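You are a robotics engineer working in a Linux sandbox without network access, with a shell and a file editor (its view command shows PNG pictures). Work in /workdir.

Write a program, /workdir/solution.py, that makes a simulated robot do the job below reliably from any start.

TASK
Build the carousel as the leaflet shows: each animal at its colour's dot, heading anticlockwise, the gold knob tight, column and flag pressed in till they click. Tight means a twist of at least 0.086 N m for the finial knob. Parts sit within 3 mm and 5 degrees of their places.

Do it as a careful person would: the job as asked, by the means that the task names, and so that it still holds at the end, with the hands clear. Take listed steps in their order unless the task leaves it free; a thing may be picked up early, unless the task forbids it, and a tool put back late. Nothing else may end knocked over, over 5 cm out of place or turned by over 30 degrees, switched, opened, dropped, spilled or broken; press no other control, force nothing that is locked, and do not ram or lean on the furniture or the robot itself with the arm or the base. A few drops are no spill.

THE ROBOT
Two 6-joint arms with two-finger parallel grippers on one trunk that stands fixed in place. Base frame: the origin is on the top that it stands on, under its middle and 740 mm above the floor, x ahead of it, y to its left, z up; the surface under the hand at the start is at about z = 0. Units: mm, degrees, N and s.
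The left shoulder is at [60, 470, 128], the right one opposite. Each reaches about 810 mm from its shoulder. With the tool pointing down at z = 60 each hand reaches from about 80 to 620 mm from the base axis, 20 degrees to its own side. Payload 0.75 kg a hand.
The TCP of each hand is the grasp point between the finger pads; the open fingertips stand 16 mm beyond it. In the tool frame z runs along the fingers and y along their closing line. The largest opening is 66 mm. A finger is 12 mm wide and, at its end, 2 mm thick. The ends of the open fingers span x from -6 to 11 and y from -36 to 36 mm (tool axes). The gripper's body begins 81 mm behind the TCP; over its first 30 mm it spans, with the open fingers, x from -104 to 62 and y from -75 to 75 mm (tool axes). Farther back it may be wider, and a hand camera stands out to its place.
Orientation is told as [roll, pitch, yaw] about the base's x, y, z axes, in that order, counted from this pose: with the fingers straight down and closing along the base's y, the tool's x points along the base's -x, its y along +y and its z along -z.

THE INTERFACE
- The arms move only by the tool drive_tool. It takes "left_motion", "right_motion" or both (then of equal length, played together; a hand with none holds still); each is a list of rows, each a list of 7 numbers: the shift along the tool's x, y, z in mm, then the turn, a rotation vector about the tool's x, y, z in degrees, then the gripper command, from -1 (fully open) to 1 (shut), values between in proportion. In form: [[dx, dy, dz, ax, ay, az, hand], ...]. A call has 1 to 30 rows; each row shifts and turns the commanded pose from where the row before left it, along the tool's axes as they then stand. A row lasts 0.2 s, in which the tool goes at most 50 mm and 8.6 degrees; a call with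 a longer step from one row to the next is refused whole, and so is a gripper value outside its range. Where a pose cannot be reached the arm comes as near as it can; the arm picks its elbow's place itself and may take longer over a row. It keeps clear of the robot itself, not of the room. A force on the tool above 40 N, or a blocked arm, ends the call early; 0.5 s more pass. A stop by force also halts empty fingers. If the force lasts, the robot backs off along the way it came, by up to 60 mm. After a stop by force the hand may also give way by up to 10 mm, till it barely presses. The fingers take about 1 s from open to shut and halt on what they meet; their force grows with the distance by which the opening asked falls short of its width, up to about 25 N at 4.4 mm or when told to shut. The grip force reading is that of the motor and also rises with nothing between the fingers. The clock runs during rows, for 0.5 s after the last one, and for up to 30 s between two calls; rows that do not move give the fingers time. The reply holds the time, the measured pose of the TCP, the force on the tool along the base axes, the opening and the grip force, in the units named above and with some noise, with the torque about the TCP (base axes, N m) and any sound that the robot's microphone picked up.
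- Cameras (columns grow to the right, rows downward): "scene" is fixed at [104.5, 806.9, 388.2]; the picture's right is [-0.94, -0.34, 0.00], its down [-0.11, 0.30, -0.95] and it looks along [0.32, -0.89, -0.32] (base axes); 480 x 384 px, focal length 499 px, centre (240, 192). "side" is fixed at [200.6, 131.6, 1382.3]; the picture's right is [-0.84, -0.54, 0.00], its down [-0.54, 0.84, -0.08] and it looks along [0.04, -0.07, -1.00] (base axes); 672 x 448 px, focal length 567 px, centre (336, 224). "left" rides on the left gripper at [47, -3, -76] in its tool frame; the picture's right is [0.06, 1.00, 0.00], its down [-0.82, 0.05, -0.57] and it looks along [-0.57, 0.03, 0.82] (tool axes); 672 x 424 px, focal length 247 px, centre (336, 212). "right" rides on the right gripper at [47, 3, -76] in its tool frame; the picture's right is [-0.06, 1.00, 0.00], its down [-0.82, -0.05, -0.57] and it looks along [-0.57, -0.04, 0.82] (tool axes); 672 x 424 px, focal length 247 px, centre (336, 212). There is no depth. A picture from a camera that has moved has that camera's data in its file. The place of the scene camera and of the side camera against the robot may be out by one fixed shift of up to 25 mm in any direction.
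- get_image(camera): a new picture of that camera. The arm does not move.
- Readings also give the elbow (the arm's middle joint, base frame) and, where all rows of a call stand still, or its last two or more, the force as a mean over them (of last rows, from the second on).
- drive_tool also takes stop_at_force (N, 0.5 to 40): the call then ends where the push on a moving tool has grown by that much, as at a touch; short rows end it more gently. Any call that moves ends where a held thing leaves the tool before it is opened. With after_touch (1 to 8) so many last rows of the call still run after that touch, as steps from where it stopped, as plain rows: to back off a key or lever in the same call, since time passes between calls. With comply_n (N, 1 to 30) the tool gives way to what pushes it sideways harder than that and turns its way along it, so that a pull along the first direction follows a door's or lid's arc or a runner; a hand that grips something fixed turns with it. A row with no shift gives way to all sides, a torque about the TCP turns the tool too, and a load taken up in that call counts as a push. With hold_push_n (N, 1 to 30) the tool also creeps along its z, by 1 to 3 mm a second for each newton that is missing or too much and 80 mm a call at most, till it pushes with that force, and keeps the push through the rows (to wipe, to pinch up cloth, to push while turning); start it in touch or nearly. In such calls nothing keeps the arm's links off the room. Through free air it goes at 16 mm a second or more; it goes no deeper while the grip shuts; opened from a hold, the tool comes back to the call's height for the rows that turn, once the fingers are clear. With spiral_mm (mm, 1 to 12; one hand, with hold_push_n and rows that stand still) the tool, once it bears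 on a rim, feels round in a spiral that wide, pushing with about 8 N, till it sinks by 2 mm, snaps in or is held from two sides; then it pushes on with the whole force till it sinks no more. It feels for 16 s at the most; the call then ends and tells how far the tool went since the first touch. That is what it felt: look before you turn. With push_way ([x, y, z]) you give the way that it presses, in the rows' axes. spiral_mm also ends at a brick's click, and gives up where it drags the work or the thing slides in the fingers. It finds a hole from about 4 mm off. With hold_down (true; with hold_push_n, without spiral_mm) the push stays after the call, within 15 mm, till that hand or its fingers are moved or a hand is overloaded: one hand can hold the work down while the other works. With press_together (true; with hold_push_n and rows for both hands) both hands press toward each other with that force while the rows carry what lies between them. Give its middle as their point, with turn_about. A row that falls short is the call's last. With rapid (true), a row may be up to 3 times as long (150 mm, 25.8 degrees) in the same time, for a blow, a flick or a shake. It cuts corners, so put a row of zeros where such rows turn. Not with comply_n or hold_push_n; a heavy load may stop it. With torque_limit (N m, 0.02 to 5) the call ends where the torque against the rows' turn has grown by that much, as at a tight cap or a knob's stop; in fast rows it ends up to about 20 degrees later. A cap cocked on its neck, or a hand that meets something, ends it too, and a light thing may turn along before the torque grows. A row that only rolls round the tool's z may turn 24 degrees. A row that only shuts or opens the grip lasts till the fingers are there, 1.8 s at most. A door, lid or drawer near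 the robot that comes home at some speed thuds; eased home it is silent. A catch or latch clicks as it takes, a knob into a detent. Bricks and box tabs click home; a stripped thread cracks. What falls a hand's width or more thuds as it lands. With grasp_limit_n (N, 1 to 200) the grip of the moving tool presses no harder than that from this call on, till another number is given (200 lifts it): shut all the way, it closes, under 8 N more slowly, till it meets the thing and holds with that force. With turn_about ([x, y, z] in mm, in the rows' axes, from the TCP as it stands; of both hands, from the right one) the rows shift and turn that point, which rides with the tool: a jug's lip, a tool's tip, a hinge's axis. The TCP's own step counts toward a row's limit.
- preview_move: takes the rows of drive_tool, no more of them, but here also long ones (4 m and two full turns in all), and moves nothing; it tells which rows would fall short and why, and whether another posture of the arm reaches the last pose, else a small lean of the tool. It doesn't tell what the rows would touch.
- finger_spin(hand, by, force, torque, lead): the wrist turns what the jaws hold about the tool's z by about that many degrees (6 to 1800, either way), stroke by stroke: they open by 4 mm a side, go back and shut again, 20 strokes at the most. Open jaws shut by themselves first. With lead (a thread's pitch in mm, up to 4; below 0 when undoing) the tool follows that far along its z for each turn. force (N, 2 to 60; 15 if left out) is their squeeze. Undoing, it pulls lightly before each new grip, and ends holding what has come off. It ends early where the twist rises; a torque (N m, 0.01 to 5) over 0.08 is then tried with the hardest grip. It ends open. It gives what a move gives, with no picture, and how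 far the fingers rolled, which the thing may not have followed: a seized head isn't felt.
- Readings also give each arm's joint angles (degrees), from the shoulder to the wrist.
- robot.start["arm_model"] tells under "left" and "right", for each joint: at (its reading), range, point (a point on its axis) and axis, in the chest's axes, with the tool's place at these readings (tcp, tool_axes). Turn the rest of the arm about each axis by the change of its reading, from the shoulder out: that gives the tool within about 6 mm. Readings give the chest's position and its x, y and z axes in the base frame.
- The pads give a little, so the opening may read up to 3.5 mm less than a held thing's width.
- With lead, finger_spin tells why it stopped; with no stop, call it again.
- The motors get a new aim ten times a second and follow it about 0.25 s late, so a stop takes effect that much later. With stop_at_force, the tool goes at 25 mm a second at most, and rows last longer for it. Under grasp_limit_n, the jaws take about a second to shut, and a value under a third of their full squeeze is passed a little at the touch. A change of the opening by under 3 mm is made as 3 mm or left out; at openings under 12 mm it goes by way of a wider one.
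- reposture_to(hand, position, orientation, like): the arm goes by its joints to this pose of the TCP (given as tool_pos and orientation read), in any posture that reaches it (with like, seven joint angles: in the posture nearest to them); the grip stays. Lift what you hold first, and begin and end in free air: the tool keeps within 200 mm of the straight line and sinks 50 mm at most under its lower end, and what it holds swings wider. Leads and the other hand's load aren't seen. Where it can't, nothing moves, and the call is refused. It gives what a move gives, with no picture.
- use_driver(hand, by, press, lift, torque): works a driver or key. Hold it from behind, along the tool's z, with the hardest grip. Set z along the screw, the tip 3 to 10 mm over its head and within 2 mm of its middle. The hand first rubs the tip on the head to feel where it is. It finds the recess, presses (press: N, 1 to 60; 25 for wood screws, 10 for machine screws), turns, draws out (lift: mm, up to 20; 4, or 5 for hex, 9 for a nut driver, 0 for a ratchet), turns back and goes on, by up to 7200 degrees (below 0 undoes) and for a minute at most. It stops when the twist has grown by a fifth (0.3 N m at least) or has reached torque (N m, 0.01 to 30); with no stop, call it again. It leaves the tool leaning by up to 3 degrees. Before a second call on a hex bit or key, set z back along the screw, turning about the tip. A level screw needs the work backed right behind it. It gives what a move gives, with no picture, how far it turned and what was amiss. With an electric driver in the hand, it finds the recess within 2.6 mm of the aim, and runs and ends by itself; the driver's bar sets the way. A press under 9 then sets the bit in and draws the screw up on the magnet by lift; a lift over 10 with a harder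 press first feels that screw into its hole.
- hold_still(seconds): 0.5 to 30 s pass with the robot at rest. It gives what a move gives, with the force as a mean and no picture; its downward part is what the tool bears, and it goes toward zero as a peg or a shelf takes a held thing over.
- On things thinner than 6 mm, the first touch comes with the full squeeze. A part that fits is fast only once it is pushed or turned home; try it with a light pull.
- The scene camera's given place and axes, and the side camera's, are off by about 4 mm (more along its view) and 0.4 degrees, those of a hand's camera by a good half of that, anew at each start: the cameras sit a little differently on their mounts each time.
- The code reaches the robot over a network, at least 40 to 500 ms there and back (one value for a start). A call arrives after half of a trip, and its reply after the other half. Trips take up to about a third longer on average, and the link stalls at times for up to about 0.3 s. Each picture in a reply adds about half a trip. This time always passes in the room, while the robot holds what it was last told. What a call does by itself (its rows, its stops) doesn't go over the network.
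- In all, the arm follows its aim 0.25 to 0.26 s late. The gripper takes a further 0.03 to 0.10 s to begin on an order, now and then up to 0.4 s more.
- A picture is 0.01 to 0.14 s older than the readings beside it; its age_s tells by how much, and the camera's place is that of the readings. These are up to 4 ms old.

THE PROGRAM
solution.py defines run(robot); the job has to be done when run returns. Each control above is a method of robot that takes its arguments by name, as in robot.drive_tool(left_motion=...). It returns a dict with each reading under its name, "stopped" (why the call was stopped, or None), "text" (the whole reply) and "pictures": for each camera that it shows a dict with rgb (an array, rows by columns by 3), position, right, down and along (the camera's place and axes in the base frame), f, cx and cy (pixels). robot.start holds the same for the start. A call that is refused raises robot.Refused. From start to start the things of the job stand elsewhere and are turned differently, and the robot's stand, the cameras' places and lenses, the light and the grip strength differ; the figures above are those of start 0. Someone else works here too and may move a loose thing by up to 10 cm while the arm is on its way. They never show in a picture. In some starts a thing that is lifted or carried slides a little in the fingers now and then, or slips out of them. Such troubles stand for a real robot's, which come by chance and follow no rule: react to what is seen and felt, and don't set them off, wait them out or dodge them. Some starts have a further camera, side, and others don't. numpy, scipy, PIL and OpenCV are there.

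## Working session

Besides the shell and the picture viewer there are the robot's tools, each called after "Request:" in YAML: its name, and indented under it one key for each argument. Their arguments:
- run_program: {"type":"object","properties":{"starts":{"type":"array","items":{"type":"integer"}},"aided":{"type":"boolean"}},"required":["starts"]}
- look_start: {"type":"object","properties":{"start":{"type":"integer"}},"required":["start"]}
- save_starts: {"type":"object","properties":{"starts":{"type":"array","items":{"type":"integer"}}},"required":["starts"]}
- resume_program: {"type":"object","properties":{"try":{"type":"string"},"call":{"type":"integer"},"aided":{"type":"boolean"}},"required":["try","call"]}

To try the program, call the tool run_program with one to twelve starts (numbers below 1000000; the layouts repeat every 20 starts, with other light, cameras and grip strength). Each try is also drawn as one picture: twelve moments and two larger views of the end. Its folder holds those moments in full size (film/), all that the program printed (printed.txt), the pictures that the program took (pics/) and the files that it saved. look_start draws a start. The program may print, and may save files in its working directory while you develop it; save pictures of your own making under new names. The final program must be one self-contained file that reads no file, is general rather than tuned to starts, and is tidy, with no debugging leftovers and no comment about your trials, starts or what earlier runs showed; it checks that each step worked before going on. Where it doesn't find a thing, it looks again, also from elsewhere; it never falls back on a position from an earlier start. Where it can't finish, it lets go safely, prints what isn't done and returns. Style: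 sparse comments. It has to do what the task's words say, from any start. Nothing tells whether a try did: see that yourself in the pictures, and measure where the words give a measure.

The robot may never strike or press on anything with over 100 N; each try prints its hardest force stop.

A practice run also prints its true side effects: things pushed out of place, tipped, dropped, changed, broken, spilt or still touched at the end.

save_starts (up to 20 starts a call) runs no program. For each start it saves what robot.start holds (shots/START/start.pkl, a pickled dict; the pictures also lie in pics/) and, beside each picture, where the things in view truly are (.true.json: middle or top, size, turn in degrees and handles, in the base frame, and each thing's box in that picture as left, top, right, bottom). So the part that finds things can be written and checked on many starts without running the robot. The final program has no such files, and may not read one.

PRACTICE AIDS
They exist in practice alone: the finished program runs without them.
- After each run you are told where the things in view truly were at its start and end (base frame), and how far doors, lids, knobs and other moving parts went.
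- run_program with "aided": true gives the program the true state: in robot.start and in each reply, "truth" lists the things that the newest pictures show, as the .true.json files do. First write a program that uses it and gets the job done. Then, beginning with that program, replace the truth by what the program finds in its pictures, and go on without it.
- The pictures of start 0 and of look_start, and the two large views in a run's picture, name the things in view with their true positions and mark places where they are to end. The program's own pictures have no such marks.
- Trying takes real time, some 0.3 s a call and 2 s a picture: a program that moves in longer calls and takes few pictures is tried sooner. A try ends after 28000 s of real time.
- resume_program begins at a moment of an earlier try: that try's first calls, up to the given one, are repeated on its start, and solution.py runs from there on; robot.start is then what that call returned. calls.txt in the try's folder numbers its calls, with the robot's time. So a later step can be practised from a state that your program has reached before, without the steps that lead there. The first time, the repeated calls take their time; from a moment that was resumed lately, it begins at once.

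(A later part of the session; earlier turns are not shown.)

```bash
cd /workdir/dev; sed -n 330,400p task.py; echo ------; cat sight.py
```

```text
        raise Trouble(f'the {part.name} cannot be held upright')
    if Space(hand, [part], alone=True).gap(aimed(rig, part, seat) @ inv(part.local), hand.opening) < 0:
        raise Trouble(f'the hand has no room to put the {part.name} in')


def work_in(hand, part, goal, height, *steps):
    """Lowers a part, and wriggles it wherever it stalls."""
    for size in (1.0, 1.4, 1.8):
        if lower(hand, part, goal, height, part.kind.depth, *steps):
            return True
        say('   wriggle', size)
        hand.wriggle(size)
    return lower(hand, part, goal, height, part.kind.depth, *steps)


def enter(rig, hand, part, seat, hands):
    """Tries the mouth lightly, at the likeliest pose and then round it, till the foot goes in."""
    kind = part.kind
    for side, way in zip((0, 1, -1), rig.rng.uniform(0, 360) + np.array([0, 0, 30])):
        probe = pose(R=rz(2.5 * side)) if kind is COLUMN else pose([*polar(0.6 * side, way), 0])
        align(rig, hand, part, seat @ probe, hands)
        goal = aimed(rig, part, seat @ probe)
        checkpoint(rig, 'hover ' + part.name)
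        truth(rig, part.name); truth(rig, 'plinth')  # dbg
        if work_in(hand, part, goal, kind.depth - part.bite):
            return goal
        say('   BLOCKED')
        withdraw(rig, hand, part, seat)
    raise Trouble(f'the {part.name} does not go in')


def withdraw(rig, hand, part, seat):
    rise = (rig.plinth.T @ seat)[2, 3] + part.kind.depth + part.kind.rise - part.T[2, 3]
    hand.rise(max(rise, 0), 4, free=False)
    rig.belief.loosen(part, 0.3 * part.play)
    rig.belief.loosen(rig.plinth, 0.1 * rig.plinth.play)


def press(rig, hand, part, goal, force):
    """Pushes straight down, making up for the joints' give, till that force is read or a click is heard."""
    chain, clicks, lowest, point = hand.chain, rig.clicks, goal[2, 3] - 8, inv(part.local)[2, 3] - 8
    J = hand.jacobian(apply(hand.tool.read @ part.local, UP * point))
    command, free = chain.joints(hand.command), np.array([0.4, 0.4, 0, 0.006, 0.006, 0.006])
    for _ in range(int(force / 2) + 4):
        if rig.clicks > clicks or hand.force[2] > force or norm(hand.force) > 36 or part.T[2, 3] < lowest:
            break
        drift = between(part.T @ pose(UP * point), goal @ pose(UP * point)) * [1, 1, 0, 1, 1, 1]
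        say('   p %5.1f' % (part.T[2, 3] - goal[2, 3]), drift[:2], np.degrees(drift[3:]), hand.force)
        steer = np.clip(0.6 * (drift - np.clip(drift, -free, free)), -3 * free, 3 * free)
        command = command + np.linalg.solve(J, steer) - 2.5 * J[2] / JOINT_STIFFNESS
        if not hand.drive([chain.tool(command)]):
            break
    say('   P %5.1f' % (part.T[2, 3] - goal[2, 3]), hand.force)


def mount(rig, hand, part, goal):
    kind, seat = part.kind, inv(rig.plinth.T) @ goal
    if kind is COLUMN and not part.squared:
        return square_up(rig, hand, part)
    reach(hand, above(goal, kind.depth + kind.rise) @ inv(part.local))
    rig.belief.loosen(part, 0.3 * part.play)
    watch(rig, part, [hand])
    hands = [rig.other(hand), hand] if vantage(rig, hand, part, rig.plinth.T @ seat) else [hand]
    clicks = rig.clicks
    try:
        goal = enter(rig, hand, part, seat, hands)
        steps = 2.2, inv(part.local)[2, 3] - 8
        if not lower(hand, part, goal, 0.5, kind.depth, *steps):
            work_in(hand, part, goal, 5.0 if part.clicks else 2.5, *steps)
        checkpoint(rig, 'in ' + part.name)
        if rig.clicks == clicks:
------
from motion import *


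# ---------------------------------------------------------------- looking

STANDING = spread([2.5, 2.5, 0.3], [0.3, 0.3, 2.5])
LYING = spread([2.5, 2.5, 1.5], 3)
MOVED = spread([40, 40, 2.0], [0.3, 0.3, 20])
FALLEN = spread([40, 40, 6.0], [8, 8, 20])
GRIPPED = spread([2.0, 0.5, 2.0], [1.2, 4.0, 1.2])
SEATED = spread([0.3, 0.3, 1.0], [0.7, 0.7, 0.8])
END_ON = spread([1.2, 0, 1.2], [0, 5.0, 0])
PEG_TURNS = np.arange(-45, 45, 0.5)


def in_sight(view, X, bodies, spare=0.0):
    eye = view.node.T[:3, 3]
    depth = cast(bodies, eye, unit(X - eye).reshape(-1, 3))[0].reshape(X.shape[:-1])
    return view.shows(view.project(X)) & (depth > np.linalg.norm(X - eye, axis=-1) - spare)


def miscount(view, T, bodies):
    """By how many stripes a pole at T has to be shifted along itself for its first and last stripe to be right."""
    front = 5.2 * unit(apply(inv(T), view.node.T[:3, 3]) * [1, 1, 0])
    X = apply(T, STRIPES[:, None] * UP + front)
    shade, shown = sample(view.soft, view.project(X)[None])[0], in_sight(view, X, bodies)
    redness = shade[:, 0] - shade[:, 1]
    red, white = shown & (redness > max(0.45, 0.6 * np.median(redness[2:5]))), shown & (redness < 0.28)
    return int(red[6] or white[1]) - int(red[0] or white[5])


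def fitted(rig, view, thing, guess, doubt):
    others = rig.screens(thing)
    fit = Fit(view, thing.pieces, guess, doubt, others, rig.rng)
    fit.slip = miscount(view, fit.T, others + [(thing.pieces, fit.T)]) if thing.kind is POLE and fit.quality else 0
    fit.quality *= not fit.slip
    return fit


def agreement(rig, view, thing, T):
    """The share of a thing's borders that the view shows just where they would be at T."""
    edges = Edges(view, thing.pieces, T, rig.screens(thing))
    if len(edges) < 12:
        return 0.0
    offset, found = edges.match(view, view.project(apply(T, edges.X)), 3)
    return found @ np.exp(-0.5 * offset ** 2) / (len(edges) + 8)


def see(rig, view, thing, carriers=(), witnesses=()):
    """Fits a thing near where it is believed to be and takes that in; None if too little of it would show.

    Where the fit is at odds with the belief, the thing or its carriers have moved, if the witnesses' views agree.
    A hand's own camera sees a held animal end on, and can't tell how it has swung between the fingers.
    """
    belief, camera, loose = rig.belief, view.node, (thing, *carriers)
    known, doubt = belief.doubt(thing, camera), belief.doubt(thing, camera, loose)
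    fit = fitted(rig, view, thing, thing.T, known)
    holder = next((hand for hand in rig.hands if hand.held is thing), None)
    for slack, enough, margin in ((1, 0.8, 0.05), (8, 0.55, 0.2))[:2 if holder else 1]:
        if fit.quality < enough:
            wide = fitted(rig, view, thing, thing.T, known + slack * (doubt - known))
            fit = wide if wide.merit > fit.merit + margin else fit
    if fit.count < 25:
        return None
    for twin in () if thing.built else thing.kind.twins:
        turned = fitted(rig, view, thing, fit.T @ twin, doubt)
        if turned.merit > max(fit.merit + 0.15, 0.55):
            thing.local, fit = thing.local @ twin, turned
    if fit.quality < 0.45:
        return False
    if holder and holder.camera is camera and thing.kind in ANIMALS.values():
        lever = belief.slope(thing, camera)[:, thing.cols] @ thing.lever
        fit.blur(lever @ END_ON @ lever.T)
    away = between(thing.T, fit.seen)
    shock = away @ np.linalg.solve(np.eye(6) + fit.info @ known, fit.info @ away)
    fit.shock = shock  # dbg
    if shock > 40:
        gain = sum(agreement(rig, v, thing, fit.T) - agreement(rig, v, thing, thing.T) for v in witnesses or [view])
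        fit.gain = gain  # dbg
        if gain < 0.06:
            return True
        for node in loose:
            belief.loosen(node, node.play)
    belief.update(thing, camera, fit.seen, fit.info)
    return True


def see_slid(rig, view, part):
    """Looks for a held part that has slid or swung in the fingers."""
    held = part.local
    for slide in (0, -12, 12):
        part.local = held @ pose(UP * slide)
        rig.belief.loosen(part, 6 * part.play, 0)
        if see(rig, view, part):
            return True
    part.local = held
    return False


def spot(rig, view, thing, regions, play, least=0.45, decoys=()):
    """Searches regions (rests, centre, reach) for a thing and takes in the best match, if that is good enough."""
    belief, camera, kind = rig.belief, view.node, thing.kind
    eye, before = camera.T[:3, 3], (thing.T, thing.play, thing.parent)
    thing.found = False
    view.cover(rig.screens(thing))
    others = [other.middle for other in rig.things if other.found] + list(decoys)

    def trial(T):
        thing.put(T, play)
        ray, pinned = unit(thing.middle - eye), np.zeros((6, 6))
        pinned[:3, :3], pinned[5, 5] = (np.eye(3) - np.outer(ray, ray)) / 3 ** 2, np.radians(0.5 * kind.step) ** -2
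        fit = fitted(rig, view, thing, T, np.linalg.inv(np.linalg.inv(belief.doubt(thing, camera)) + pinned))
        taken = any(norm(apply(fit.T, kind.middle) - middle) < 18 for middle in others)
        return fit.merit * (not taken) * (fit.count >= 20), T, fit

    def restriped(T, slip):
        shift, ray = T[:3, 2] * slip * (STRIPES[1] - STRIPES[0]), apply(T, kind.middle) - eye
        return pose(shift - ray * shift[2] / ray[2]) @ T

    trials = [trial(T) for region in regions for T in scan(view, thing.pieces, *region, 6)]
    trials += [trial(restriped(T, fit.slip)) for _, T, fit in trials if fit.slip]
    if trials:
        trials += [trial(max(trials, key=lambda t: t[0])[1] @ twin) for twin in kind.twins]
        merit, T, fit = max(trials, key=lambda t: t[0])
        if merit > least:
            thing.put(T, play)
            belief.update(thing, camera, fit.seen, fit.info)
            return True
    thing.put(*before)
    thing.found = False
    return False


def orient(rig, view, plinth):
    """Turns the plinth's estimate by the quarter turns that the dots' colours call for."""
    spots = apply(plinth.T, [[[*polar(76, 90 * k + side), DECK] for side in (0, -20, 20)] for k in range(4)])
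    shown = in_sight(view, spots, rig.screens(plinth)).all(1)
    shades = sample(view.soft, view.project(spots))
    steps, due = shades[:, 0] - shades[:, 1:].mean(1), SHADES[list(DOTS)] - SHADES[WOOD]
    rig.votes += [np.linalg.norm(steps - np.roll(due, k, 0), axis=1) @ shown for k in range(4)]
    turns = int(rig.votes.argmin())
    plinth.local, rig.votes = plinth.local @ pose(R=rz(90 * turns)), np.roll(rig.votes, -turns)


def peg_marks(view, T):
    """For each turn of the peg from T, how well the yellow under the column's flange fits what it would leave bare."""
    ticks = np.arange(-15, 15, 0.4)
    disc = np.array([(x, y, PEG) for x in ticks for y in ticks if np.hypot(x, y) < 15])
    shifts = np.array(list(itertools.product(np.arange(-1.5, 1.6, 0.5), repeat=2)))
    shade = sample(np.log(view.rgb + 12), view.project(apply(T, disc)) + shifts[:, None])
    eye, bare = apply(inv(T), view.node.T[:3, 3]), []
    for turn in PEG_TURNS:
        near, far = slab(eye @ rz(turn), (disc - eye) @ rz(turn), SQUARE_PEG.lo, SQUARE_PEG.hi + UP)
        bare.append(near.max(1) > np.minimum(far.min(1), 1))
    bare, yellow = [unit(a - a.mean(1, keepdims=True)) for a in (np.array(bare, float), shade[..., 1] - shade[..., 2])]
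    return (bare @ yellow.T).max(1)


def aim(hand, target, heading, down, far, high=14, roll=0):
    """The tool pose from which the camera sees the target that many degrees off its axis, away from the fingers."""
    along = (leaning([0, 0, 0], heading, 0) @ hand.mount)[:3, 2]
    sight = np.r_[polar(np.cos(np.radians(down)), heading), -np.sin(np.radians(down))]
    T = leaning([0, 0, 0], heading, np.degrees(np.arcsin(-along[2])) - down + high)
    T = pose(R=rot(sight * np.radians(roll))) @ T
    return pose(target - far * sight - (T @ hand.camera.local)[:3, 3]) @ T


def foresee(view, thing, others, origin):
    """The information that a view should give on a thing's pose about an origin; the room is a poor backdrop."""
    edges = Edges(view, thing.pieces, thing.T, others, gap=7)
    X, eye = apply(thing.T, edges.X), view.node.T[:3, 3]
    clear = edges.backed | on_table(eye + (X - eye) * eye[2] / np.maximum(eye[2] - X[:, 2:], 1))
    J = view.slopes(X, edges.n, origin)
    return J.T @ (J * np.where(clear, 2, 0.6)[:, None]) * edge_weight(2 * len(X)) * (len(X) > 14)


def bearing(hand, point):
    d = point - hand.chain.shoulder
    return np.degrees(np.arctan2(d[1], d[0]))


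def park(hand):
    T = leaning([215, 330 * hand.side, 270], -40 * hand.side, 10)
    if apart(hand.T, T, 30, 15) > 1 and not hand.travel(T, None if hand.held else WIDEST):
        raise Trouble(f'the {hand.name} arm finds no way out')


def reach(hand, T, opening=None):
    """Goes to T with the other arm out of the way, if need be by way of its own parking place."""
    park(hand.rig.other(hand))
    if not hand.travel(T, opening):
        park(hand)
        if not hand.travel(T, opening):
            raise Trouble(f'the {hand.name} arm finds no way')


def overlook(hand, point, turn, down, far, high=14):
    """Takes the camera to about that view of a point, or to the nearest that it can."""
    space, tries = Space(hand), 0
    for swing, lower, farther in sorted(itertools.product((0, -15, 15, -30, 30), (0, -10, 10, -20), (0, 30, 60, 100)),
                                        key=lambda way: abs(way[0]) / 15 + abs(way[1]) / 10 + way[2] / 30):
        T = aim(hand, point, bearing(hand, point) + hand.side * turn + swing, down + lower, far + farther, high)
        if tries < 3 and hand.room(T) > 3 and space.gap(T, WIDEST) > 15:
            tries += 1
            if hand.travel(T, WIDEST, 15):
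                return True
    return False
```

```bash
cd /workdir/dev; cat motion.py; cat plan.py; cat main.py head.py build.py
```

```text
from world import *


# ---------------------------------------------------------------- hands

WIDEST = 66.0
TALLEST = 175.0
WOBBLE = spread(0.25, 0.08)
JOINT_STIFFNESS = np.array([800, 250, 275, 100, 125, 10]) * 1000.0


class Trouble(Exception):
    """A step didn't go as meant."""


def hand_boxes(opening):
    """Low and high corners of boxes round the gripper in its tool frame; the fingers come first."""
    boxes = []
    for z0, z1, x, inner, outer in ((12, 16, 7, 0, 4), (6, 12, 9, 0, 6), (-6, 6, 13, 0, 11), (-20, -6, 18, 1, 16),
                                    (-36, -20, 24, 1, 20), (-72, -36, 29, 2, 24)):
        boxes += [(-x, opening / 2 + inner, z0, x, opening / 2 + outer, z1),
                  (-x, -opening / 2 - outer, z0, x, -opening / 2 - inner, z1)]
    boxes += [(-25, -76, -100, 20, 76, -71), (-40, -32, -225, 34, 32, -100),
              (-115, -24, -138, -40, 24, -91), (20, -13, -93, 63, 13, -70)]
    return np.array(boxes, float).reshape(-1, 2, 3)


def box_points(boxes, step):
    points = []
    for lo, hi in boxes:
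        ticks = [np.linspace(a, b, int((b - a) / step) + 2) for a, b in zip(lo, hi)]
        grid = np.stack(np.meshgrid(*ticks), -1).reshape(-1, 3)
        points.append(grid[((grid == lo) | (grid == hi)).any(1)])
    return np.vstack(points)


def box_distance(boxes, X):
    X = X[(abs(X - [-25, 0, -105]) < [120, 106, 150]).all(1)]
    d = abs(X[:, None] - boxes.mean(1)) - (boxes[:, 1] - boxes[:, 0]) / 2
    return (np.linalg.norm(np.maximum(d, 0), axis=-1) + np.minimum(d.max(-1), 0)).min(initial=99)


def tool_reading(reply, name):
    turn = Rotation.from_euler('xyz', reply[name + '_orientation'], degrees=True)
    return pose(reply[name + '_tool_pos'], turn.as_matrix() @ DOWN_POSE)


class Slack:
    """How far each joint rests behind its command: a bias, and friction against its last way."""

    def __init__(self):
        friction = np.radians([0.13, 0.9, 0.42, 0.1, 0.25, 0.2])
        self.x = np.c_[np.zeros(6), friction]
        self.P = np.array([np.diag([0.005 ** 2, (0.4 * f) ** 2]) for f in friction])
        self.noise = (0.001 + 0.12 * friction) ** 2

    @staticmethod
    def sag(way, q):
        """The shoulder's load, and with it its friction, grows as the arm stretches out."""
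        return np.radians(0.6 * way[1] - 0.9) * (np.sin(q[1]) - 0.35) * np.eye(6)[1]

    def lead(self, way, q):
        return self.x[:, 0] + way * self.x[:, 1] + self.sag(way, q)

    def forget(self, deg):
        self.P[:, 0, 0] += np.radians(deg) ** 2

    def learn(self, way, lag, moved):
        for j in np.flatnonzero(abs(way) > 0.9):
            h = np.array([1, way[j]])
            miss = lag[j] - h @ self.x[j]
            self.P[j] += np.diag([0.5, 0.1]) * self.noise[j]
            if moved[j] * way[j] > 0.001 or miss * way[j] > 0:
                gain = self.P[j] @ h / (h @ self.P[j] @ h + self.noise[j])
                self.x[j] += gain * miss
                self.P[j] -= np.outer(gain, h @ self.P[j])
        self.x[:, 1] = np.clip(self.x[:, 1], 0.0005, 0.04)


class Hand:
    def __init__(self, rig, name):
        start = rig.robot.start
        self.rig, self.name = rig, name
        self.chain = Chain(start['arm_model'][name], np.array(start['chest position']))
        self.side = np.sign(self.chain.shoulder[1])
        self.tool = Tool(rig.belief, self.chain)
        self.tool.set(tool_reading(start, name))
        self.frame = Node(rig.belief, WOBBLE, None, self.tool)
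        self.mount = inv(self.tool.read) @ picture_pose(start['pictures'][name])
        self.camera = Node(rig.belief, spread(2.5, 0.3), self.mount, self.frame)
        self.slack = Slack()
        self.command, self.jaws, self.trail, self.held, self.grip = self.tool.read, -1.0, [], None, None
        self.note(start)

    def note(self, reply):
        self.reads(tool_reading(reply, self.name))
        self.opening = reply[self.name + '_opening']
        self.force = np.array(reply[self.name + '_contact_force'])
        self.twist = -self.tool.read[:3, 2] @ reply[self.name + '_wrist_torque']
        self.posture = {'position': list(reply[self.name + '_tool_pos']),
                        'orientation': list(reply[self.name + '_orientation']),
                        'like': list(reply[self.name + '_joint angles'])}

    def reads(self, T):
        """What the arm's model misses is drawn afresh as the arm moves."""
        keep = 0.98 * np.exp(-apart(self.tool.read, T, 60, 15))
        self.frame.local = blend(np.eye(4), self.frame.local, keep)
        self.rig.belief.loosen(self.frame, WOBBLE * (1 - keep ** 2), keep)
        self.tool.set(T)

    @property
    def T(self):
        return self.frame.T

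    @property
    def q(self):
        return self.chain.joints(self.tool.read)

    @staticmethod
    @functools.lru_cache(20)
    def boxes(opening):
        return [block(*box.T.ravel(), HAND) for box in hand_boxes(opening)]

    def joints_for(self, T):
        return self.chain.joints(self.tool.reading_for(T @ inv(self.frame.local)))

    def room(self, T):
        """Degrees to spare in the joints with the tool at T."""
        rough = self.chain.room(self.chain.joints(T))
        return self.chain.room(self.joints_for(T)) if rough > -16 else rough

    def drive(self, commands, rest=0, **options):
        """Plays commanded poses, one a row where they are close enough; False if it was cut short."""
        poses, last = [], self.command
        for T in commands:
            n = int(np.ceil(max(apart(last, T, 45, 8), 1)))
            poses += [blend(last, T, (i + 1) / n) for i in range(n)]
            last = T
        poses += [last] * rest
        for i in range(0, len(poses), 30):
            steps = [inv(A) @ B for A, B in zip([self.command] + poses[i:], poses[i:i + 30])]
            rows = [[float(v) for v in (*D[:3, 3], *np.degrees(rotvec(D[:3, :3])), self.jaws)] for D in steps]
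            reply = self.rig.call('drive_tool', **{self.name + '_motion': rows}, **options)
            self.command = poses[i:i + 30][-1]
            cut = reply['stopped'] or 'out of reach' in reply['text']
            if 'now the measured one' in reply['text']:
                self.command = self.tool.read
            elif cut:
                self.stay()
            self.check_load(reply['text'])
            if cut:
                self.slack.forget(0.4)
                return False
        return True

    def check_load(self, text):
        if self.held and ('left the tool' in text or self.opening < 2):
            part, self.held = self.held, None
            part.put(part.T, part.play)
            part.found = part.missed = False
            raise Trouble(f'the {part.name} slipped out')

    def stay(self):
        """Makes the present pose the commanded one."""
        read = self.tool.read
        self.rig.call('reposture_to', hand=self.name, **self.posture)
        self.command = read

    def jacobian(self, point):
        """How each joint shifts a point that rides with the tool, and turns the tool."""
        points, axes, _ = self.chain.frames(self.q)
        return np.r_[np.cross(axes, point - points).T, axes.T]

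    def bear(self, force=0.0):
        """Commands the present pose so that the tool stays there, or presses down with about that force."""
        down = -self.jacobian(self.tool.read[:3, 3])[2]
        way = np.clip(down / 100, -1, 1) * (1.0 if force else 0.3)
        self.drive([self.chain.tool(self.q + self.slack.lead(way, self.q) + force * down / JOINT_STIFFNESS)])

    def wriggle(self, size):
        """Swings the wrist a little every way, with the command somewhat lower."""
        middle = self.chain.joints(above(self.command, -1.5))
        swings = [np.radians([0.22 * np.sin(a), 0, 0, 0, 0.55 * np.cos(a), 1.5 * np.sin(1.5 * a)])
                  for a in np.radians(60 * np.arange(12))]
        self.drive([self.chain.tool(middle + size * swing) for swing in swings + [0]])

    def follow(self, path, rest=1, free=True, **options):
        """Goes through joint poses, with each joint's command leading by its friction."""
        trail, way, commands = [self.q], np.zeros(6), []
        for q in path:
            way = np.clip(way + (q - trail[-1]) / np.radians([0.03, 0.05, 0.05, 0.08, 0.08, 0.15]), -1, 1)
            commands.append(self.chain.tool(q + self.slack.lead(way, q)))
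            trail.append(q)
        done = self.drive(commands, rest, **options)
        if done and free:
            lag = self.chain.joints(self.command) - self.q
            self.slack.learn(way, lag - self.slack.sag(way, self.q), self.q - trail[0])
        return done

    def line(self, T, step=12.0, **options):
        start = self.T
        n = int(np.ceil(max(apart(start, T, step, 5), 1)))
        return self.follow([self.joints_for(blend(start, T, (i + 1) / n)) for i in range(n)], **options)

    def rise(self, by, step, free=True):
        """Goes straight up, and makes sure of the height."""
        T = above(self.T, by)
        for again in range(4):
            self.line(T, step, free=free or again > 0)
            if self.miss(T)[2] < 5:
                break

    def roll(self, by, step, lead=0.0, **options):
        """Turns the wrist alone, by that step a row, and advances by the lead with each turn."""
        turns = np.linspace(0, by, int(np.ceil(abs(by) / step)) + 1)[1:]
        return self.drive([self.command @ pose(UP * lead * turn / 360, rz(turn)) for turn in turns], **options)

    def miss(self, T, point=(0, 0, 0)):
        return apply(T, point) - apply(self.T, point)

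    def settle(self, T, point=(0, 0, 0), within=0.5, height=1.5, tries=5):
        """Brings the tool to T till that point of its frame is close enough to its place."""
        for _ in range(tries):
            miss = self.miss(T, point)
            if norm(miss[:2]) < within and abs(miss[2]) < height and norm(between(self.T, T)[3:]) < 0.012:
                return True
            if not self.line(T):
                return False
        return norm(self.miss(T, point)) < 2 * (within + height)

    def open(self, width):
        self.jaws = jaws_for(width)
        self.drive([], 1, grasp_limit_n=200)

    def shut(self, force=200):
        self.jaws = 1.0
        self.drive([], 1, grasp_limit_n=force)

    def travel(self, T, opening=None, margin=10.0):
        """Goes to T round whatever is in the way; False where no way is found or it is cut short."""
        space, wide = Space(self), max(opening or 0, self.opening)
        cramped = space.gap(self.T, wide) < 6
        route = space.route(self.q, self.joints_for(T), self.opening if cramped else wide, margin)
        if route is None:
            return False
        self.trail, path = route, []
        for a, b in zip(route, route[1:]):
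            n = int(np.ceil(1.4 * strides(self.chain, a, b, 34 if self.held else 42, 7.5))) + 1
            s = (np.arange(n) + 1) / n
            path += [a + (b - a) * share for share in s * s * (3 - 2 * s)]
        if opening and not cramped:
            self.jaws = jaws_for(opening)
        arrived = self.follow(path, rest=2)
        if opening and cramped and arrived:
            self.open(opening)
        return arrived


def jaws_for(opening):
    return float(np.clip(1 - 2 * opening / WIDEST, -1, 1))


def strides(chain, a, b, mm, deg):
    way = [chain.tool(a + (b - a) * s) for s in np.linspace(0, 1, 4)]
    return sum(apart(A, B, mm, deg) for A, B in zip(way, way[1:]))


def post(at, radius, height):
    return np.array([[*(polar(radius, a) + at), z] for a in range(0, 360, 20) for z in range(0, height, 20)])


class Space:
    """What a hand has to keep clear of."""
    CORNERS = np.array(list(itertools.product((0, 1), repeat=3)))

    def __init__(self, hand, skip=(), alone=False):
        self.hand, rig = hand, hand.rig
        things = [t for t in rig.things if (t.found or t.missed) and t is not hand.held and t not in skip]
        self.points = np.vstack([apply(t.T, t.kind.cloud) for t in things] + [rig.fixtures])
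        other = rig.other(hand)
        away = UP * 2000 * alone
        joints = other.chain.frames(other.q)[0] + away
        self.partner = apply(other.T, box_points(hand_boxes(other.opening), 25)) + away
        self.partner_links = np.linspace(joints[2], joints[3], 10)
        self.add_partner([])

    def add_partner(self, clouds):
        self.partner = np.vstack([self.partner, *clouds])
        self.tree = cKDTree(np.vstack([self.points, self.partner]))

    def gap(self, T, opening, load=None):
        """The least distance from the arm, with the tool at T, and from its load to anything else."""
        boxes, into, chain = hand_boxes(opening), inv(T), self.hand.chain
        corners = apply(T, boxes[:, self.CORNERS, range(3)].reshape(-1, 3))
        joints = chain.frames(chain.joints(T))[0]
        links = np.vstack([np.linspace(joints[2], joints[3], 10), np.linspace(joints[1], joints[2], 8)[5:]])
        gaps = [box_distance(boxes, apply(into, self.points)),
                corners[:, 2].min() - self.hand.rig.floor + 6,
                (self.hand.rig.back + 0.55 * corners[:, 2] - corners[:, 0]).min() * 0.85,
                box_distance(boxes, apply(into, self.partner)) - 14,
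                np.linalg.norm(corners[:, None] - self.partner_links, axis=-1).min() - 60,
                self.tree.query(links, distance_upper_bound=90)[0].min() - 45,
                np.linalg.norm(links[:, None] - self.partner_links, axis=-1).min() - 105]
        if load is not None:
            X = apply(T, load)
            gaps += [self.tree.query(X, distance_upper_bound=30)[0].min() - 1.5, X[:, 2].min() - 24]
        return min(gaps + [30])

    def route(self, start, goal, opening, margin):
        """Joint poses from start to goal between which the way is clear, from a growing roadmap."""
        hand, chain, rng = self.hand, self.hand.chain, self.hand.rig.rng
        load = apply(hand.held.local, hand.held.kind.cloud[::3]) if hand.held else None

        def gap(q):
            return self.gap(hand.tool.model(chain.tool(q))[0], opening, load)

        ends = [(chain.tool(q)[:3, 3], min(gap(q), margin) - 1.5) for q in (start, goal)]

        def free(q):
            p = chain.tool(q)[:3, 3]
            return gap(q) >= min([margin + 6] + [g + 0.12 * norm(p - e) for e, g in ends])

        def clear(a, b):
            shares = np.linspace(0, 1, int(strides(chain, a, b, 12, 6)) + 3)[1:-1]
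            return all(free(a + (b - a) * s) for s in rng.permutation(shares))

        def moved(q, by):
            T = chain.tool(q)
            for lean in (0, 10, 20, 30):
                swing = rot(np.radians(lean) * np.r_[np.sin(q[0]), -np.cos(q[0]), 0])
                there = chain.joints(pose(T[:3, 3] + by, swing @ T[:3, :3]))
                if chain.room(there) > 0:
                    return there

        nodes, known = [start, goal], {}
        for wave in range(12):
            marks = np.array([np.r_[chain.tool(q)[:3, 3], 200 * q[3:]] for q in nodes])
            cost = np.linalg.norm(marks[:, None] - marks, axis=-1) + 60
            while True:
                for (i, j), good in known.items():
                    cost[i, j] = cost[j, i] = cost[i, j] if good else 0
                before, way = dijkstra(cost, indices=1, return_predecessors=True)[1], [0]
                if before[0] < 0:
                    break
                while way[-1] != 1:
                    way.append(before[way[-1]])
                for leg in zip(way, way[1:]):
                    known[leg] = leg in known or clear(nodes[leg[0]], nodes[leg[1]])
                    if not known[leg]:
                        break
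                else:
                    return [nodes[i] for i in way]
            fresh = [moved(start + (goal - start) * rng.uniform(0.2, 0.8), rng.normal(size=3) * 50 + UP * 90)]
            if wave == 2:
                fresh += hand.trail + [np.r_[goal[:3], start[3:]], np.r_[start[:3], goal[3:]]]
            if wave > 3:
                fresh += [moved(start + (goal - start) * rng.uniform(size=6), rng.normal(size=3) * 60 + UP * 60)]
            for q in (start, goal):
                back = -chain.tool(q)[:3, 2] * rng.uniform(20, 120)
                fresh += [moved(q, UP * (45, 100, 160, 20)[wave % 4] + rng.normal(size=3) * 4 * wave),
                          moved(q, back + rng.normal(size=3) * 10 * wave + UP * 20)]
            nodes += [q for q in fresh if q is not None and free(q)]


class Rig:
    """The robot, and what it believes about itself and the things."""

    def __init__(self, robot):
        self.robot, self.belief, self.rng = robot, Belief(), np.random.default_rng(0)
        self.left, self.right = Hand(self, 'left'), Hand(self, 'right')
        self.hands = self.left, self.right
        self.fixtures = np.vstack([post((0, 0), 55, 500)] + [post(h.chain.shoulder[:2], 70, 150) for h in self.hands])
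        self.things, self.parts, self.clicks, self.votes = [], [], 0, np.zeros(4)
        self.back, self.floor, self.lens = 415.0, TALLEST, {}
        self.plinth = self.canopy = self.knob = self.stock = None

    def other(self, hand):
        return self.right if hand is self.left else self.left

    def call(self, control, **arguments):
        try:
            reply = getattr(self.robot, control)(**arguments)
        except self.robot.Refused as refusal:
            raise Trouble(f'{control} was refused: {refusal}')
        heard = ' '.join(line for line in reply['text'].splitlines() if line.startswith('heard'))
        self.clicks += 'snap' in heard or 'click' in heard
        for hand in self.hands:
            if hand.name + '_tool_pos' in reply:
                hand.note(reply)
        return reply

    def view(self, hand):
        picture = self.call('get_image', camera=hand.name)['pictures'][hand.name]
        hand.reads(picture_pose(picture) @ inv(hand.mount))
        self.lens[hand.name] = View(picture, hand.camera)
        return self.lens[hand.name]

    def screens(self, thing, but=None):
        """Whatever may hide a thing or stand behind it."""
        return ([(t.pieces, t.T) for t in self.things if t.found and t is not thing]
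                + [(hand.boxes(round(hand.opening)), hand.T) for hand in self.hands if hand is not but])
from sight import *


# ---------------------------------------------------------------- planning

LIFT = 40.0
TAKING, LEAVING = 18.0, 8.0
NO_MOVE = np.inf, None, None, None
EASY, DETOUR = 8.0, 1.5


def standoff(kind, grip):
    """How far the tool has to stay back from a grip for the part to be clear of the fingers."""
    X = apply(inv(grip.T), kind.cloud)
    return max(35.0, 26 - X[abs(X[:, 0]) < 25, 2].min())


@functools.cache
def clear_grips(kind, upright):
    """The grips that the fingers come to without brushing the part."""
    def clear(grip):
        X, boxes = apply(inv(grip.T), kind.cloud), hand_boxes(grip.width + LEAVING)
        return min(box_distance(boxes, X + UP * back) for back in range(0, 60, 6)) > 1.5

    return [grip for grip in (kind.upright_grips if upright else kind.side_grips) if clear(grip)]


class Planner:
    """Chooses the hand and the grip that take a part from one pose to another."""

    def __init__(self, rig, part):
        self.rig, self.part, self.kind, self.known = rig, part, part.kind, {}
        self.spaces = {hand: Space(hand, [part], alone=True) for hand in rig.hands}

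    def remembered(self, key, T, reckon):
        key = (*key, *np.rint(T[:3] * [50, 50, 50, 1]).ravel())
            self.known[key] = reckon()

    def posture(self, hand, T, rise):
        def reckon():
            q = hand.chain.joints(T)
            room = min(hand.room(T), hand.room(above(T, rise))) if hand.chain.room(q) > -8 else -1
            if room <= 0:
                return np.inf
            elbow = np.degrees(hand.joints_for(above(T, rise - 14))[2])
            return max(0, 25 - room) / 15 + (max(0, 32 - elbow) / 5) ** 2 + abs(q[3]) + abs(q[5]) / 2

        return self.remembered((hand.name, rise), T, reckon)

    def crowding(self, hand, grip, T, rise, spare):
        def reckon():
            back = standoff(self.kind, grip)
            stations = [(behind(T, back * share), grip.width + spare) for share in (0, 0.3, 0.6, 1)]
            gap = min(self.spaces[hand].gap(*station) for station in stations + [(above(T, rise), grip.width)])
            return max(0, 12 - gap) ** 2 / 25 if gap > 1 and hand.room(behind(T, back)) > 0 else np.inf

        return self.remembered((hand.name, rise, spare, grip.width), T, reckon)

    def leaving(self, hand, grip, goals, final):
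        """The cheapest (cost, pose) of such goals, for a part that is held so."""
        rise, best = self.kind.depth + self.kind.rise if final else LIFT, (np.inf, None)
        bounds = [(cost + self.posture(hand, goal @ grip.T, rise), goal) for cost, goal in goals]
        for bound, goal in sorted(bounds, key=lambda option: option[0]):
            if bound >= best[0]:
                break
            cost = bound + self.crowding(hand, grip, goal @ grip.T, rise, LEAVING)
            best = (cost, goal) if cost < best[0] else best
        return best

    def moves(self, starts, goals, final):
        """The cheapest (cost, hand, grip, goal) from each start; None stands for the part as it is held."""
        kind, part, found = self.kind, self.part, []
        leaving = functools.cache(lambda hand, grip: self.leaving(hand, grip, goals, final))
        for start in starts:
            if start is None:
                options = [(0, hand, Grip(inv(part.local), hand.grip.width, 0, hand.grip.final))
                           for hand in self.rig.hands if hand.held is part]
            else:
                ways = clear_grips(kind, bool(tilt_of(start) < 45))
                options = [(grip.cost + self.posture(hand, start @ grip.T, LIFT), hand, grip)
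                           for hand in self.rig.hands for grip in ways if grip.final or not final]
            best = NO_MOVE
            for bound, hand, grip in sorted(options, key=lambda option: option[0]):
                if bound < best[0] and (grip.final or not final):
                    cost = bound + (0 if start is None else self.crowding(hand, grip, start @ grip.T, LIFT, TAKING))
                    more, goal = leaving(hand, grip) if cost < best[0] else (np.inf, None)
                    best = (cost + more, hand, grip, goal) if cost + more < best[0] else best
            found.append(best)
        return found

    def rests(self, lying):
        """Poses in which the part could be left: on bare places of the table, or else where it was at first."""
        kind, rig, home, turns = self.kind, self.rig, self.part.home, [pose(R=rz(yaw)) for yaw in range(0, 360, 30)]
        shapes = turns * kind.stands + kind.lying()[::2] * lying
        spots = np.array([(x, y, 0) for x in range(130, int(rig.back) - 25, 15) for y in range(-300, 301, 15)], float)
        room = np.minimum(cKDTree(rig.stock).query(spots[:, :2])[0] - 70,
                          cKDTree(self.spaces[rig.left].points[:, :2]).query(spots[:, :2])[0])
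        chosen = []
        for k in np.argsort(-room):
            if len(chosen) < 5 and all(norm(spots[k] - spots[c]) > 45 for c in chosen):
                chosen.append(k)
        homes = [] if kind.stands and kind.holder or home is None else [home @ turn for turn in turns]
        return homes + [pose(spots[k]) @ T for T in shapes for k in chosen
                        if room[k] > np.linalg.norm(apply(T, kind.hull)[:, :2], axis=1).max() + 5]

    def holes(self, goals):
        """A pole can wait for another grip in the seat of another pole; the (cost from there on, pose) of those."""
        holes = [self.rig.plinth.T @ other.seats[0] for other in self.rig.parts
                 if other.kind is self.kind and other is not self.part and not other.built]
        return [(move[0] + DETOUR, hole @ pose(R=rz(yaw)))
                for move, hole in zip(self.moves(holes, goals, True), holes) for yaw in range(0, 360, 15)]

    def next_move(self, start, seats, regrip=False):
        """(hand, grip, goal, whether that is a seat), by way of other places only where that is much easier."""
        goals = [(0, seat) for seat in seats]
        best, final = NO_MOVE if regrip else self.moves([start], goals, True)[0], True
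        if best[0] > EASY / 2:
            best = min(best, self.moves([start], self.holes(goals), True)[0], key=lambda move: move[0])
        rests = self.rests(start is None or bool(tilt_of(start) > 45))
        for stops in range(3):
            if best[0] < (np.inf if stops else EASY):
                break
            costs = [move[0] + DETOUR for move in self.moves(rests, goals, stops == 0)]
            goals = [(cost, rest) for cost, rest in zip(costs, rests) if cost < np.inf]
            rests = [rest for cost, rest in zip(costs, rests) if cost == np.inf]
            move = self.moves([start], goals, False)[0]
            if move[0] < best[0]:
                best, final = move, False
        if not best[1]:
            raise Trouble(f'neither hand can bring the {self.part.name} to its place')
        return *best[1:], final
from task import *


def run(robot):
    rig = Rig(robot)
    lay_out(rig)
    attempt(assemble, rig)
    finish_up(rig)
"""Builds the wooden carousel.

Models of the parts are fitted to the colour borders in the hand cameras' pictures, and one Kalman filter holds
the parts' poses together with the arms' errors. One hand puts a part in while the other hand's camera watches.
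"""
"python3 build.py dev | final | files... : joins the modules into ../solution.py"
import sys,re,ast,collections
def body(f):
    s=open(f).read()
    return re.sub(r'^from (geom|kin|kit|world|motion|sight|plan|task|devlog) import \*\n+','',s,flags=re.M).strip('\n')
base='geom kin kit world motion sight plan task'.split(); a=sys.argv[1:]; final=a[0]=='final'
files=base+['main'] if final else base+['devlog',(a+['xm'])[1]] if a[0]=='dev' else a
s='\n\n\n'.join(body(f+'.py') for f in files)+'\n'
if final:
    s=open('head.py').read()+''.join(l for l in s.splitlines(True) if not (l.strip().startswith(('say(','checkpoint(')) or l.rstrip().endswith('# dbg')))
    tree=ast.parse(s); used=collections.Counter(re.findall(r'[A-Za-z_]\w*',s))
    print('used once:',[w for n in ast.walk(tree) for w in ([n.name] if isinstance(n,(ast.FunctionDef,ast.ClassDef)) else [n.id] if isinstance(n,ast.Name) and isinstance(n.ctx,ast.Store) else [n.attr] if isinstance(n,ast.Attribute) and isinstance(n.ctx,ast.Store) else []) if used[w]==1])
    for fn in ast.walk(tree):
        if isinstance(fn,ast.FunctionDef):
            N=[n for n in ast.walk(fn) if isinstance(n,ast.Name)]; idle=({n.id for n in N if isinstance(n.ctx,ast.Store)}|{x.arg for x in fn.args.args})-{n.id for n in N if isinstance(n.ctx,ast.Load)}-{'_','self'}
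            if idle: print('idle in',fn.name,idle)
    print('long:',[i+1 for i,l in enumerate(s.splitlines()) if len(l)>120],'lines',s.count('\n'),'leftovers',re.findall(r'say\(|truth|checkpoint|dbg',s))
open(a[1] if final and len(a)>1 else '../solution.py','w').write(s)
```

```bash
cd /workdir/dev; cat devlog.py; ls ../runs | tail -40; grep -n "flag" ../runs/021_start176/out.txt | head -60
```

```text
from task import *
import pickle,time
np.set_printoptions(suppress=True,linewidth=170,precision=2)
LOG=[]; CALLS=[]; OUT=open('out.txt','w',buffering=1)
def say(*a): print(*a,file=OUT)
KINDS=[PLINTH,COLUMN,POLE,CANOPY,KNOB,FLAG,*ANIMALS.values()]
class Saver(pickle.Pickler):
    def persistent_id(s,o):
        if o is s.robot: return 'robot'
        if isinstance(o,Kind): return 'k%d'%KINDS.index(o)
        if isinstance(o,Grip): return ('g',o.T,o.width,o.cost,o.final)
        if isinstance(o,(Cone,Plate)):
            for i,k in enumerate(KINDS):
                for j,p in enumerate(k.pieces+k.holder):
                    if p is o: return ('p',i,j)
        if isinstance(o,View): return ('v',o.f,o.centre,o.corner)
        if isinstance(o,type) and o.__name__ in globals() and o.__module__==Rig.__module__: return ('c',o.__name__)
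class Loader(pickle.Unpickler):
    def persistent_load(s,i):
        if isinstance(i,str): return s.robot if i=='robot' else KINDS[int(i[1:])]
        if i[0]=='c': return globals()[i[1]]
        if i[0]=='g': return Grip(*i[1:])
        if i[0]=='p': return (KINDS[i[1]].pieces+KINDS[i[1]].holder)[i[2]]
        v=View.__new__(View); v.f,v.centre,v.corner=i[1:]; return v
def checkpoint(rig,tag):
    say('== checkpoint',rig.n,tag,'t=%.0f'%rig.time,'real %.0f'%(time.time()-T0))
    with open('cp%d.pkl'%rig.n,'wb') as f: s=Saver(f); s.robot=rig.robot; s.dump(rig)
def restore(robot,path):
    s=Loader(open(path,'rb')); s.robot=robot; return s.load()
T0=time.time()
import builtins; builtins.say,builtins.checkpoint=say,checkpoint
def finish():
    pickle.dump(LOG,open('log.pkl','wb')); pickle.dump(CALLS,open('calls.pkl','wb'))
_call=Rig.call
def call(self,control,**k):
    r=_call(self,control,**k)
    self.n=getattr(self,'n',0)+1
    if 'time' in r: self.time=r['time']; self.last={a:b for a,b in r.items() if a!='pictures'}
    if 'truth' in r: self.truth=r['truth']
    ex=[l for l in r['text'].split('\n') if not l.startswith(('left_','right_','chest','time','left joints','right joints','taken','stops so far'))]
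    if ex: say('   #%d'%self.n,ex)
    if control=='get_image': LOG.append(dict(n=self.n,tag=getattr(self,'tag',''),rep=dict(r,pictures={a:dict(b,rgb=None) for a,b in r['pictures'].items()}),last=getattr(self,'last',None),fits=[]))
    return r
Rig.call=call
_drive=Hand.drive
def drive(self,*a,**k):
    r=_drive(self,*a,**k); l=self.rig.last
    CALLS.append((self.rig.n,self.name,self.chain.joints(self.command),self.q,self.force,np.array(l[self.name+'_wrist_torque']),r)); return r
Hand.drive=drive
_fit=Fit.__init__
def fit_init(self,*a,**k):
    _fit(self,*a,**k); Fit.last=self; Fit.all.append(self)
Fit.__init__=fit_init; Fit.all=[]
_view=Rig.view
def view_(self,hand):
    v=_view(self,hand); v.log=LOG[-1]; return v
Rig.view=view_
def state(rig,view): view.log.update(cam=view.node.T,tools={x.name:(x.T,x.opening) for x in rig.hands},things={t.name+(str(i) if t.name=='pole' else ''):t.T for i,t in enumerate(rig.things) if t.found})
_see=see
def see(rig,view,thing,*a,**k):
    T0=thing.T; Fit.all=[]; r=_see(rig,view,thing,*a,**k); f=([x for x in Fit.all if hasattr(x,'shock')] or Fit.all or [Fit.last])[0]; d=between(T0,thing.T); Fit.all=[]
    if r is False or r and (thing.kind is PLINTH or not thing.built or f.shock>20): say('     see #%d'%view.log['n'],[h.name for h in rig.hands if h.camera is view.node][0][0],thing.name,r,f.count,round(f.quality,2),d[:3],np.degrees(d[3:]),'chi %.0f'%getattr(f,'shock',-1),'gain %.2f'%f.gain if hasattr(f,'gain') else '')
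    if hasattr(f,'good'): view.log['fits'].append((thing.name,view.project(apply(thing.T if r else f.T,f.edges.X)),f.good))
    state(rig,view)
    return r
_spot=spot
def spot(rig,view,thing,*a,**k):
    Fit.all=[]; t0=time.time(); r=_spot(rig,view,thing,*a,**k)
    say('     spot #%d'%LOG[-1]['n'],thing.name,r,thing.middle,'yaw %.0f tilt %.0f'%(yaw_of(thing.T),tilt_of(thing.T)),[(f.count,round(float(f.quality),2)) for f in Fit.all],'%.1fs'%(time.time()-t0))
    if Fit.all:
        f=max(Fit.all,key=lambda f:f.quality*f.count/(f.count+8))
        if hasattr(f,'good'): view.log['fits'].append((thing.name,view.project(apply(thing.T if r else f.T,f.edges.X)),f.good))
    Fit.all=[]; state(rig,view); return r
_orient=orient
def orient(rig,view,p):
    _orient(rig,view,p); say('     votes',rig.votes,round(yaw_of(p.T),1))
LAY={0: [298, 32, 169], 1: [322, 47, -22], 2: [363, 27, -28], 3: [346, 40, 75], 4: [290, 69, 105], 5: [253, 78, -15], 6: [294, 52, 73], 7: [315, 77, -168], 8: [353, 15, 86], 9: [340, 36, 36], 10: [248, -52, -15], 11: [200, 91, -99], 12: [318, 13, 178], 13: [319, -36, -175], 14: [349, 41, 152], 15: [271, 34, 20], 16: [322, 4, -164], 17: [352, -12, 29], 18: [323, 30, -17], 19: [275, 33, -79]}
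def layout_of(robot):
    p=[t for t in robot.start['truth'] if 'plinth' in t['name']][0]['centre']
    return min(LAY,key=lambda n:np.hypot(LAY[n][0]-p[0],LAY[n][1]-p[1]))

def truth(rig,name):
    for t in getattr(rig,'truth',[]):
        if name in t['name']: say('   TRUE',name,t['centre'],'yaw',t['yaw'],'tilt',t['tilt'])
_route=Space.route
def route(self,start,goal,opening,margin):
    r=_route(self,start,goal,opening,margin); h=self.hand
    if r is not None:
        G=[self.gap(h.tool.model(h.chain.tool(a+(b-a)*s))[0],opening) for a,b in zip(r,r[1:]) for s in np.linspace(0,1,40)]
        if min(G)<min(G[0],G[-1],margin)-4: say('   TIGHT ROUTE',h.name,len(r),'%.1f ends %.1f %.1f'%(min(G),G[0],G[-1]))
    return r
Space.route=route
018_start111
018_start112
018_start113
018_start117
019_start106
019_start111
019_start112
019_start117
019_start120
019_start121
019_start124
019_start127
019_start135
019_start136
019_start138
019_start139
020_start112
020_start120
020_start124
020_start127
020_start138
020_start142
020_start143
020_start145
020_start148
020_start149
020_start150
020_start153
021_start161
021_start162
021_start163
021_start165
021_start168
021_start169
021_start170
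021_start173
021_start174
021_start176
021_start178
021_start179
50:     spot #32 flag True [ 236.87 -323.24   25.56] yaw -89 tilt 0 [(57, 0.89), (57, 0.89), (57, 0.89), (64, 0.53), (62, 0.55), (62, 0.56)] 1.6s
54:     see #34 r flag True 65 0.86 [-0.72 -0.33  1.09] [ 0.08 -0.1   0.24] chi 2 
983:plan flag right fetch True [336.79 -10.11 181.37] lean 20 t=1297
984:     see #860 r flag True 107 0.53 [ 0.14  0.01 -0.19] [ 0.01  0.13 -0.08] chi 1 
985:     see #862 r flag True 109 0.67 [-0.01  0.    0.04] [-0.03  0.01 -0.61] chi 2 
988:plan flag right held True [336.8  -10.1  181.37] lean 20 t=1314
989:     see #871 r flag True 54 0.56 [ 4.84 10.09  8.94] [ 32.48 -18.48  -0.1 ] chi 23 
992:     see #876 l flag False 43 0.14 [0. 0. 0.] [0. 0. 0.] chi -1 
993:     see #877 r flag True 57 0.56 [-0.1  -0.14  2.8 ] [ 0.46 -0.05  0.29] chi 3 
999:TROUBLE the flag is not held as it seemed
1000:plan flag right held True [336.82 -10.09 181.41] lean 18 t=1356
1001:     see #889 r flag True 49 0.69 [ 0.62 -0.11  1.95] [ 0.19 -1.3  -0.23] chi 1 
1003:     see #892 l flag True 48 0.56 [3.3  0.45 4.85] [  3.09 -20.81  -3.35] chi 253 gain 0.15
1005:TROUBLE the flag is not held as it seemed
1006:plan flag right held False [ 237.59 -322.66    3.27] lean 6 t=1385
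1016:     see #911 r flag True 115 0.79 [ 0.56 -0.82 -0.02] [-0.2  -0.03  5.83] chi 7 
1017:plan flag right fetch True [337.04  -9.69 181.43] lean 20 t=1440
1018:     see #914 r flag True 103 0.99 [-0.13 -0.06  0.09] [ 0.01 -0.07  0.04] chi 1 
1019:     see #916 r flag True 126 0.97 [ 0.   -0.02  0.04] [ 0.02 -0.05  0.1 ] chi 1 
1022:plan flag right held True [337.05  -9.69 181.34] lean 20 t=1452
1024:     see #927 l flag True 33 0.7 [-0.35 -0.72  1.09] [-1.31  1.99 -0.02] chi 0 
1027:     see #930 l flag True 36 0.56 [ 0.03 -0.43 -0.15] [-0.5  -0.05  0.02] chi 1 
1029:== checkpoint 931 hover flag t=1473 real 2649
1030:   TRUE flag [327.0, -15.0, 218.0] yaw -168.0 tilt 2
1052:== checkpoint 947 in flag t=1490 real 2687
1064:== checkpoint 959 done flag t=1501 real 2713
```

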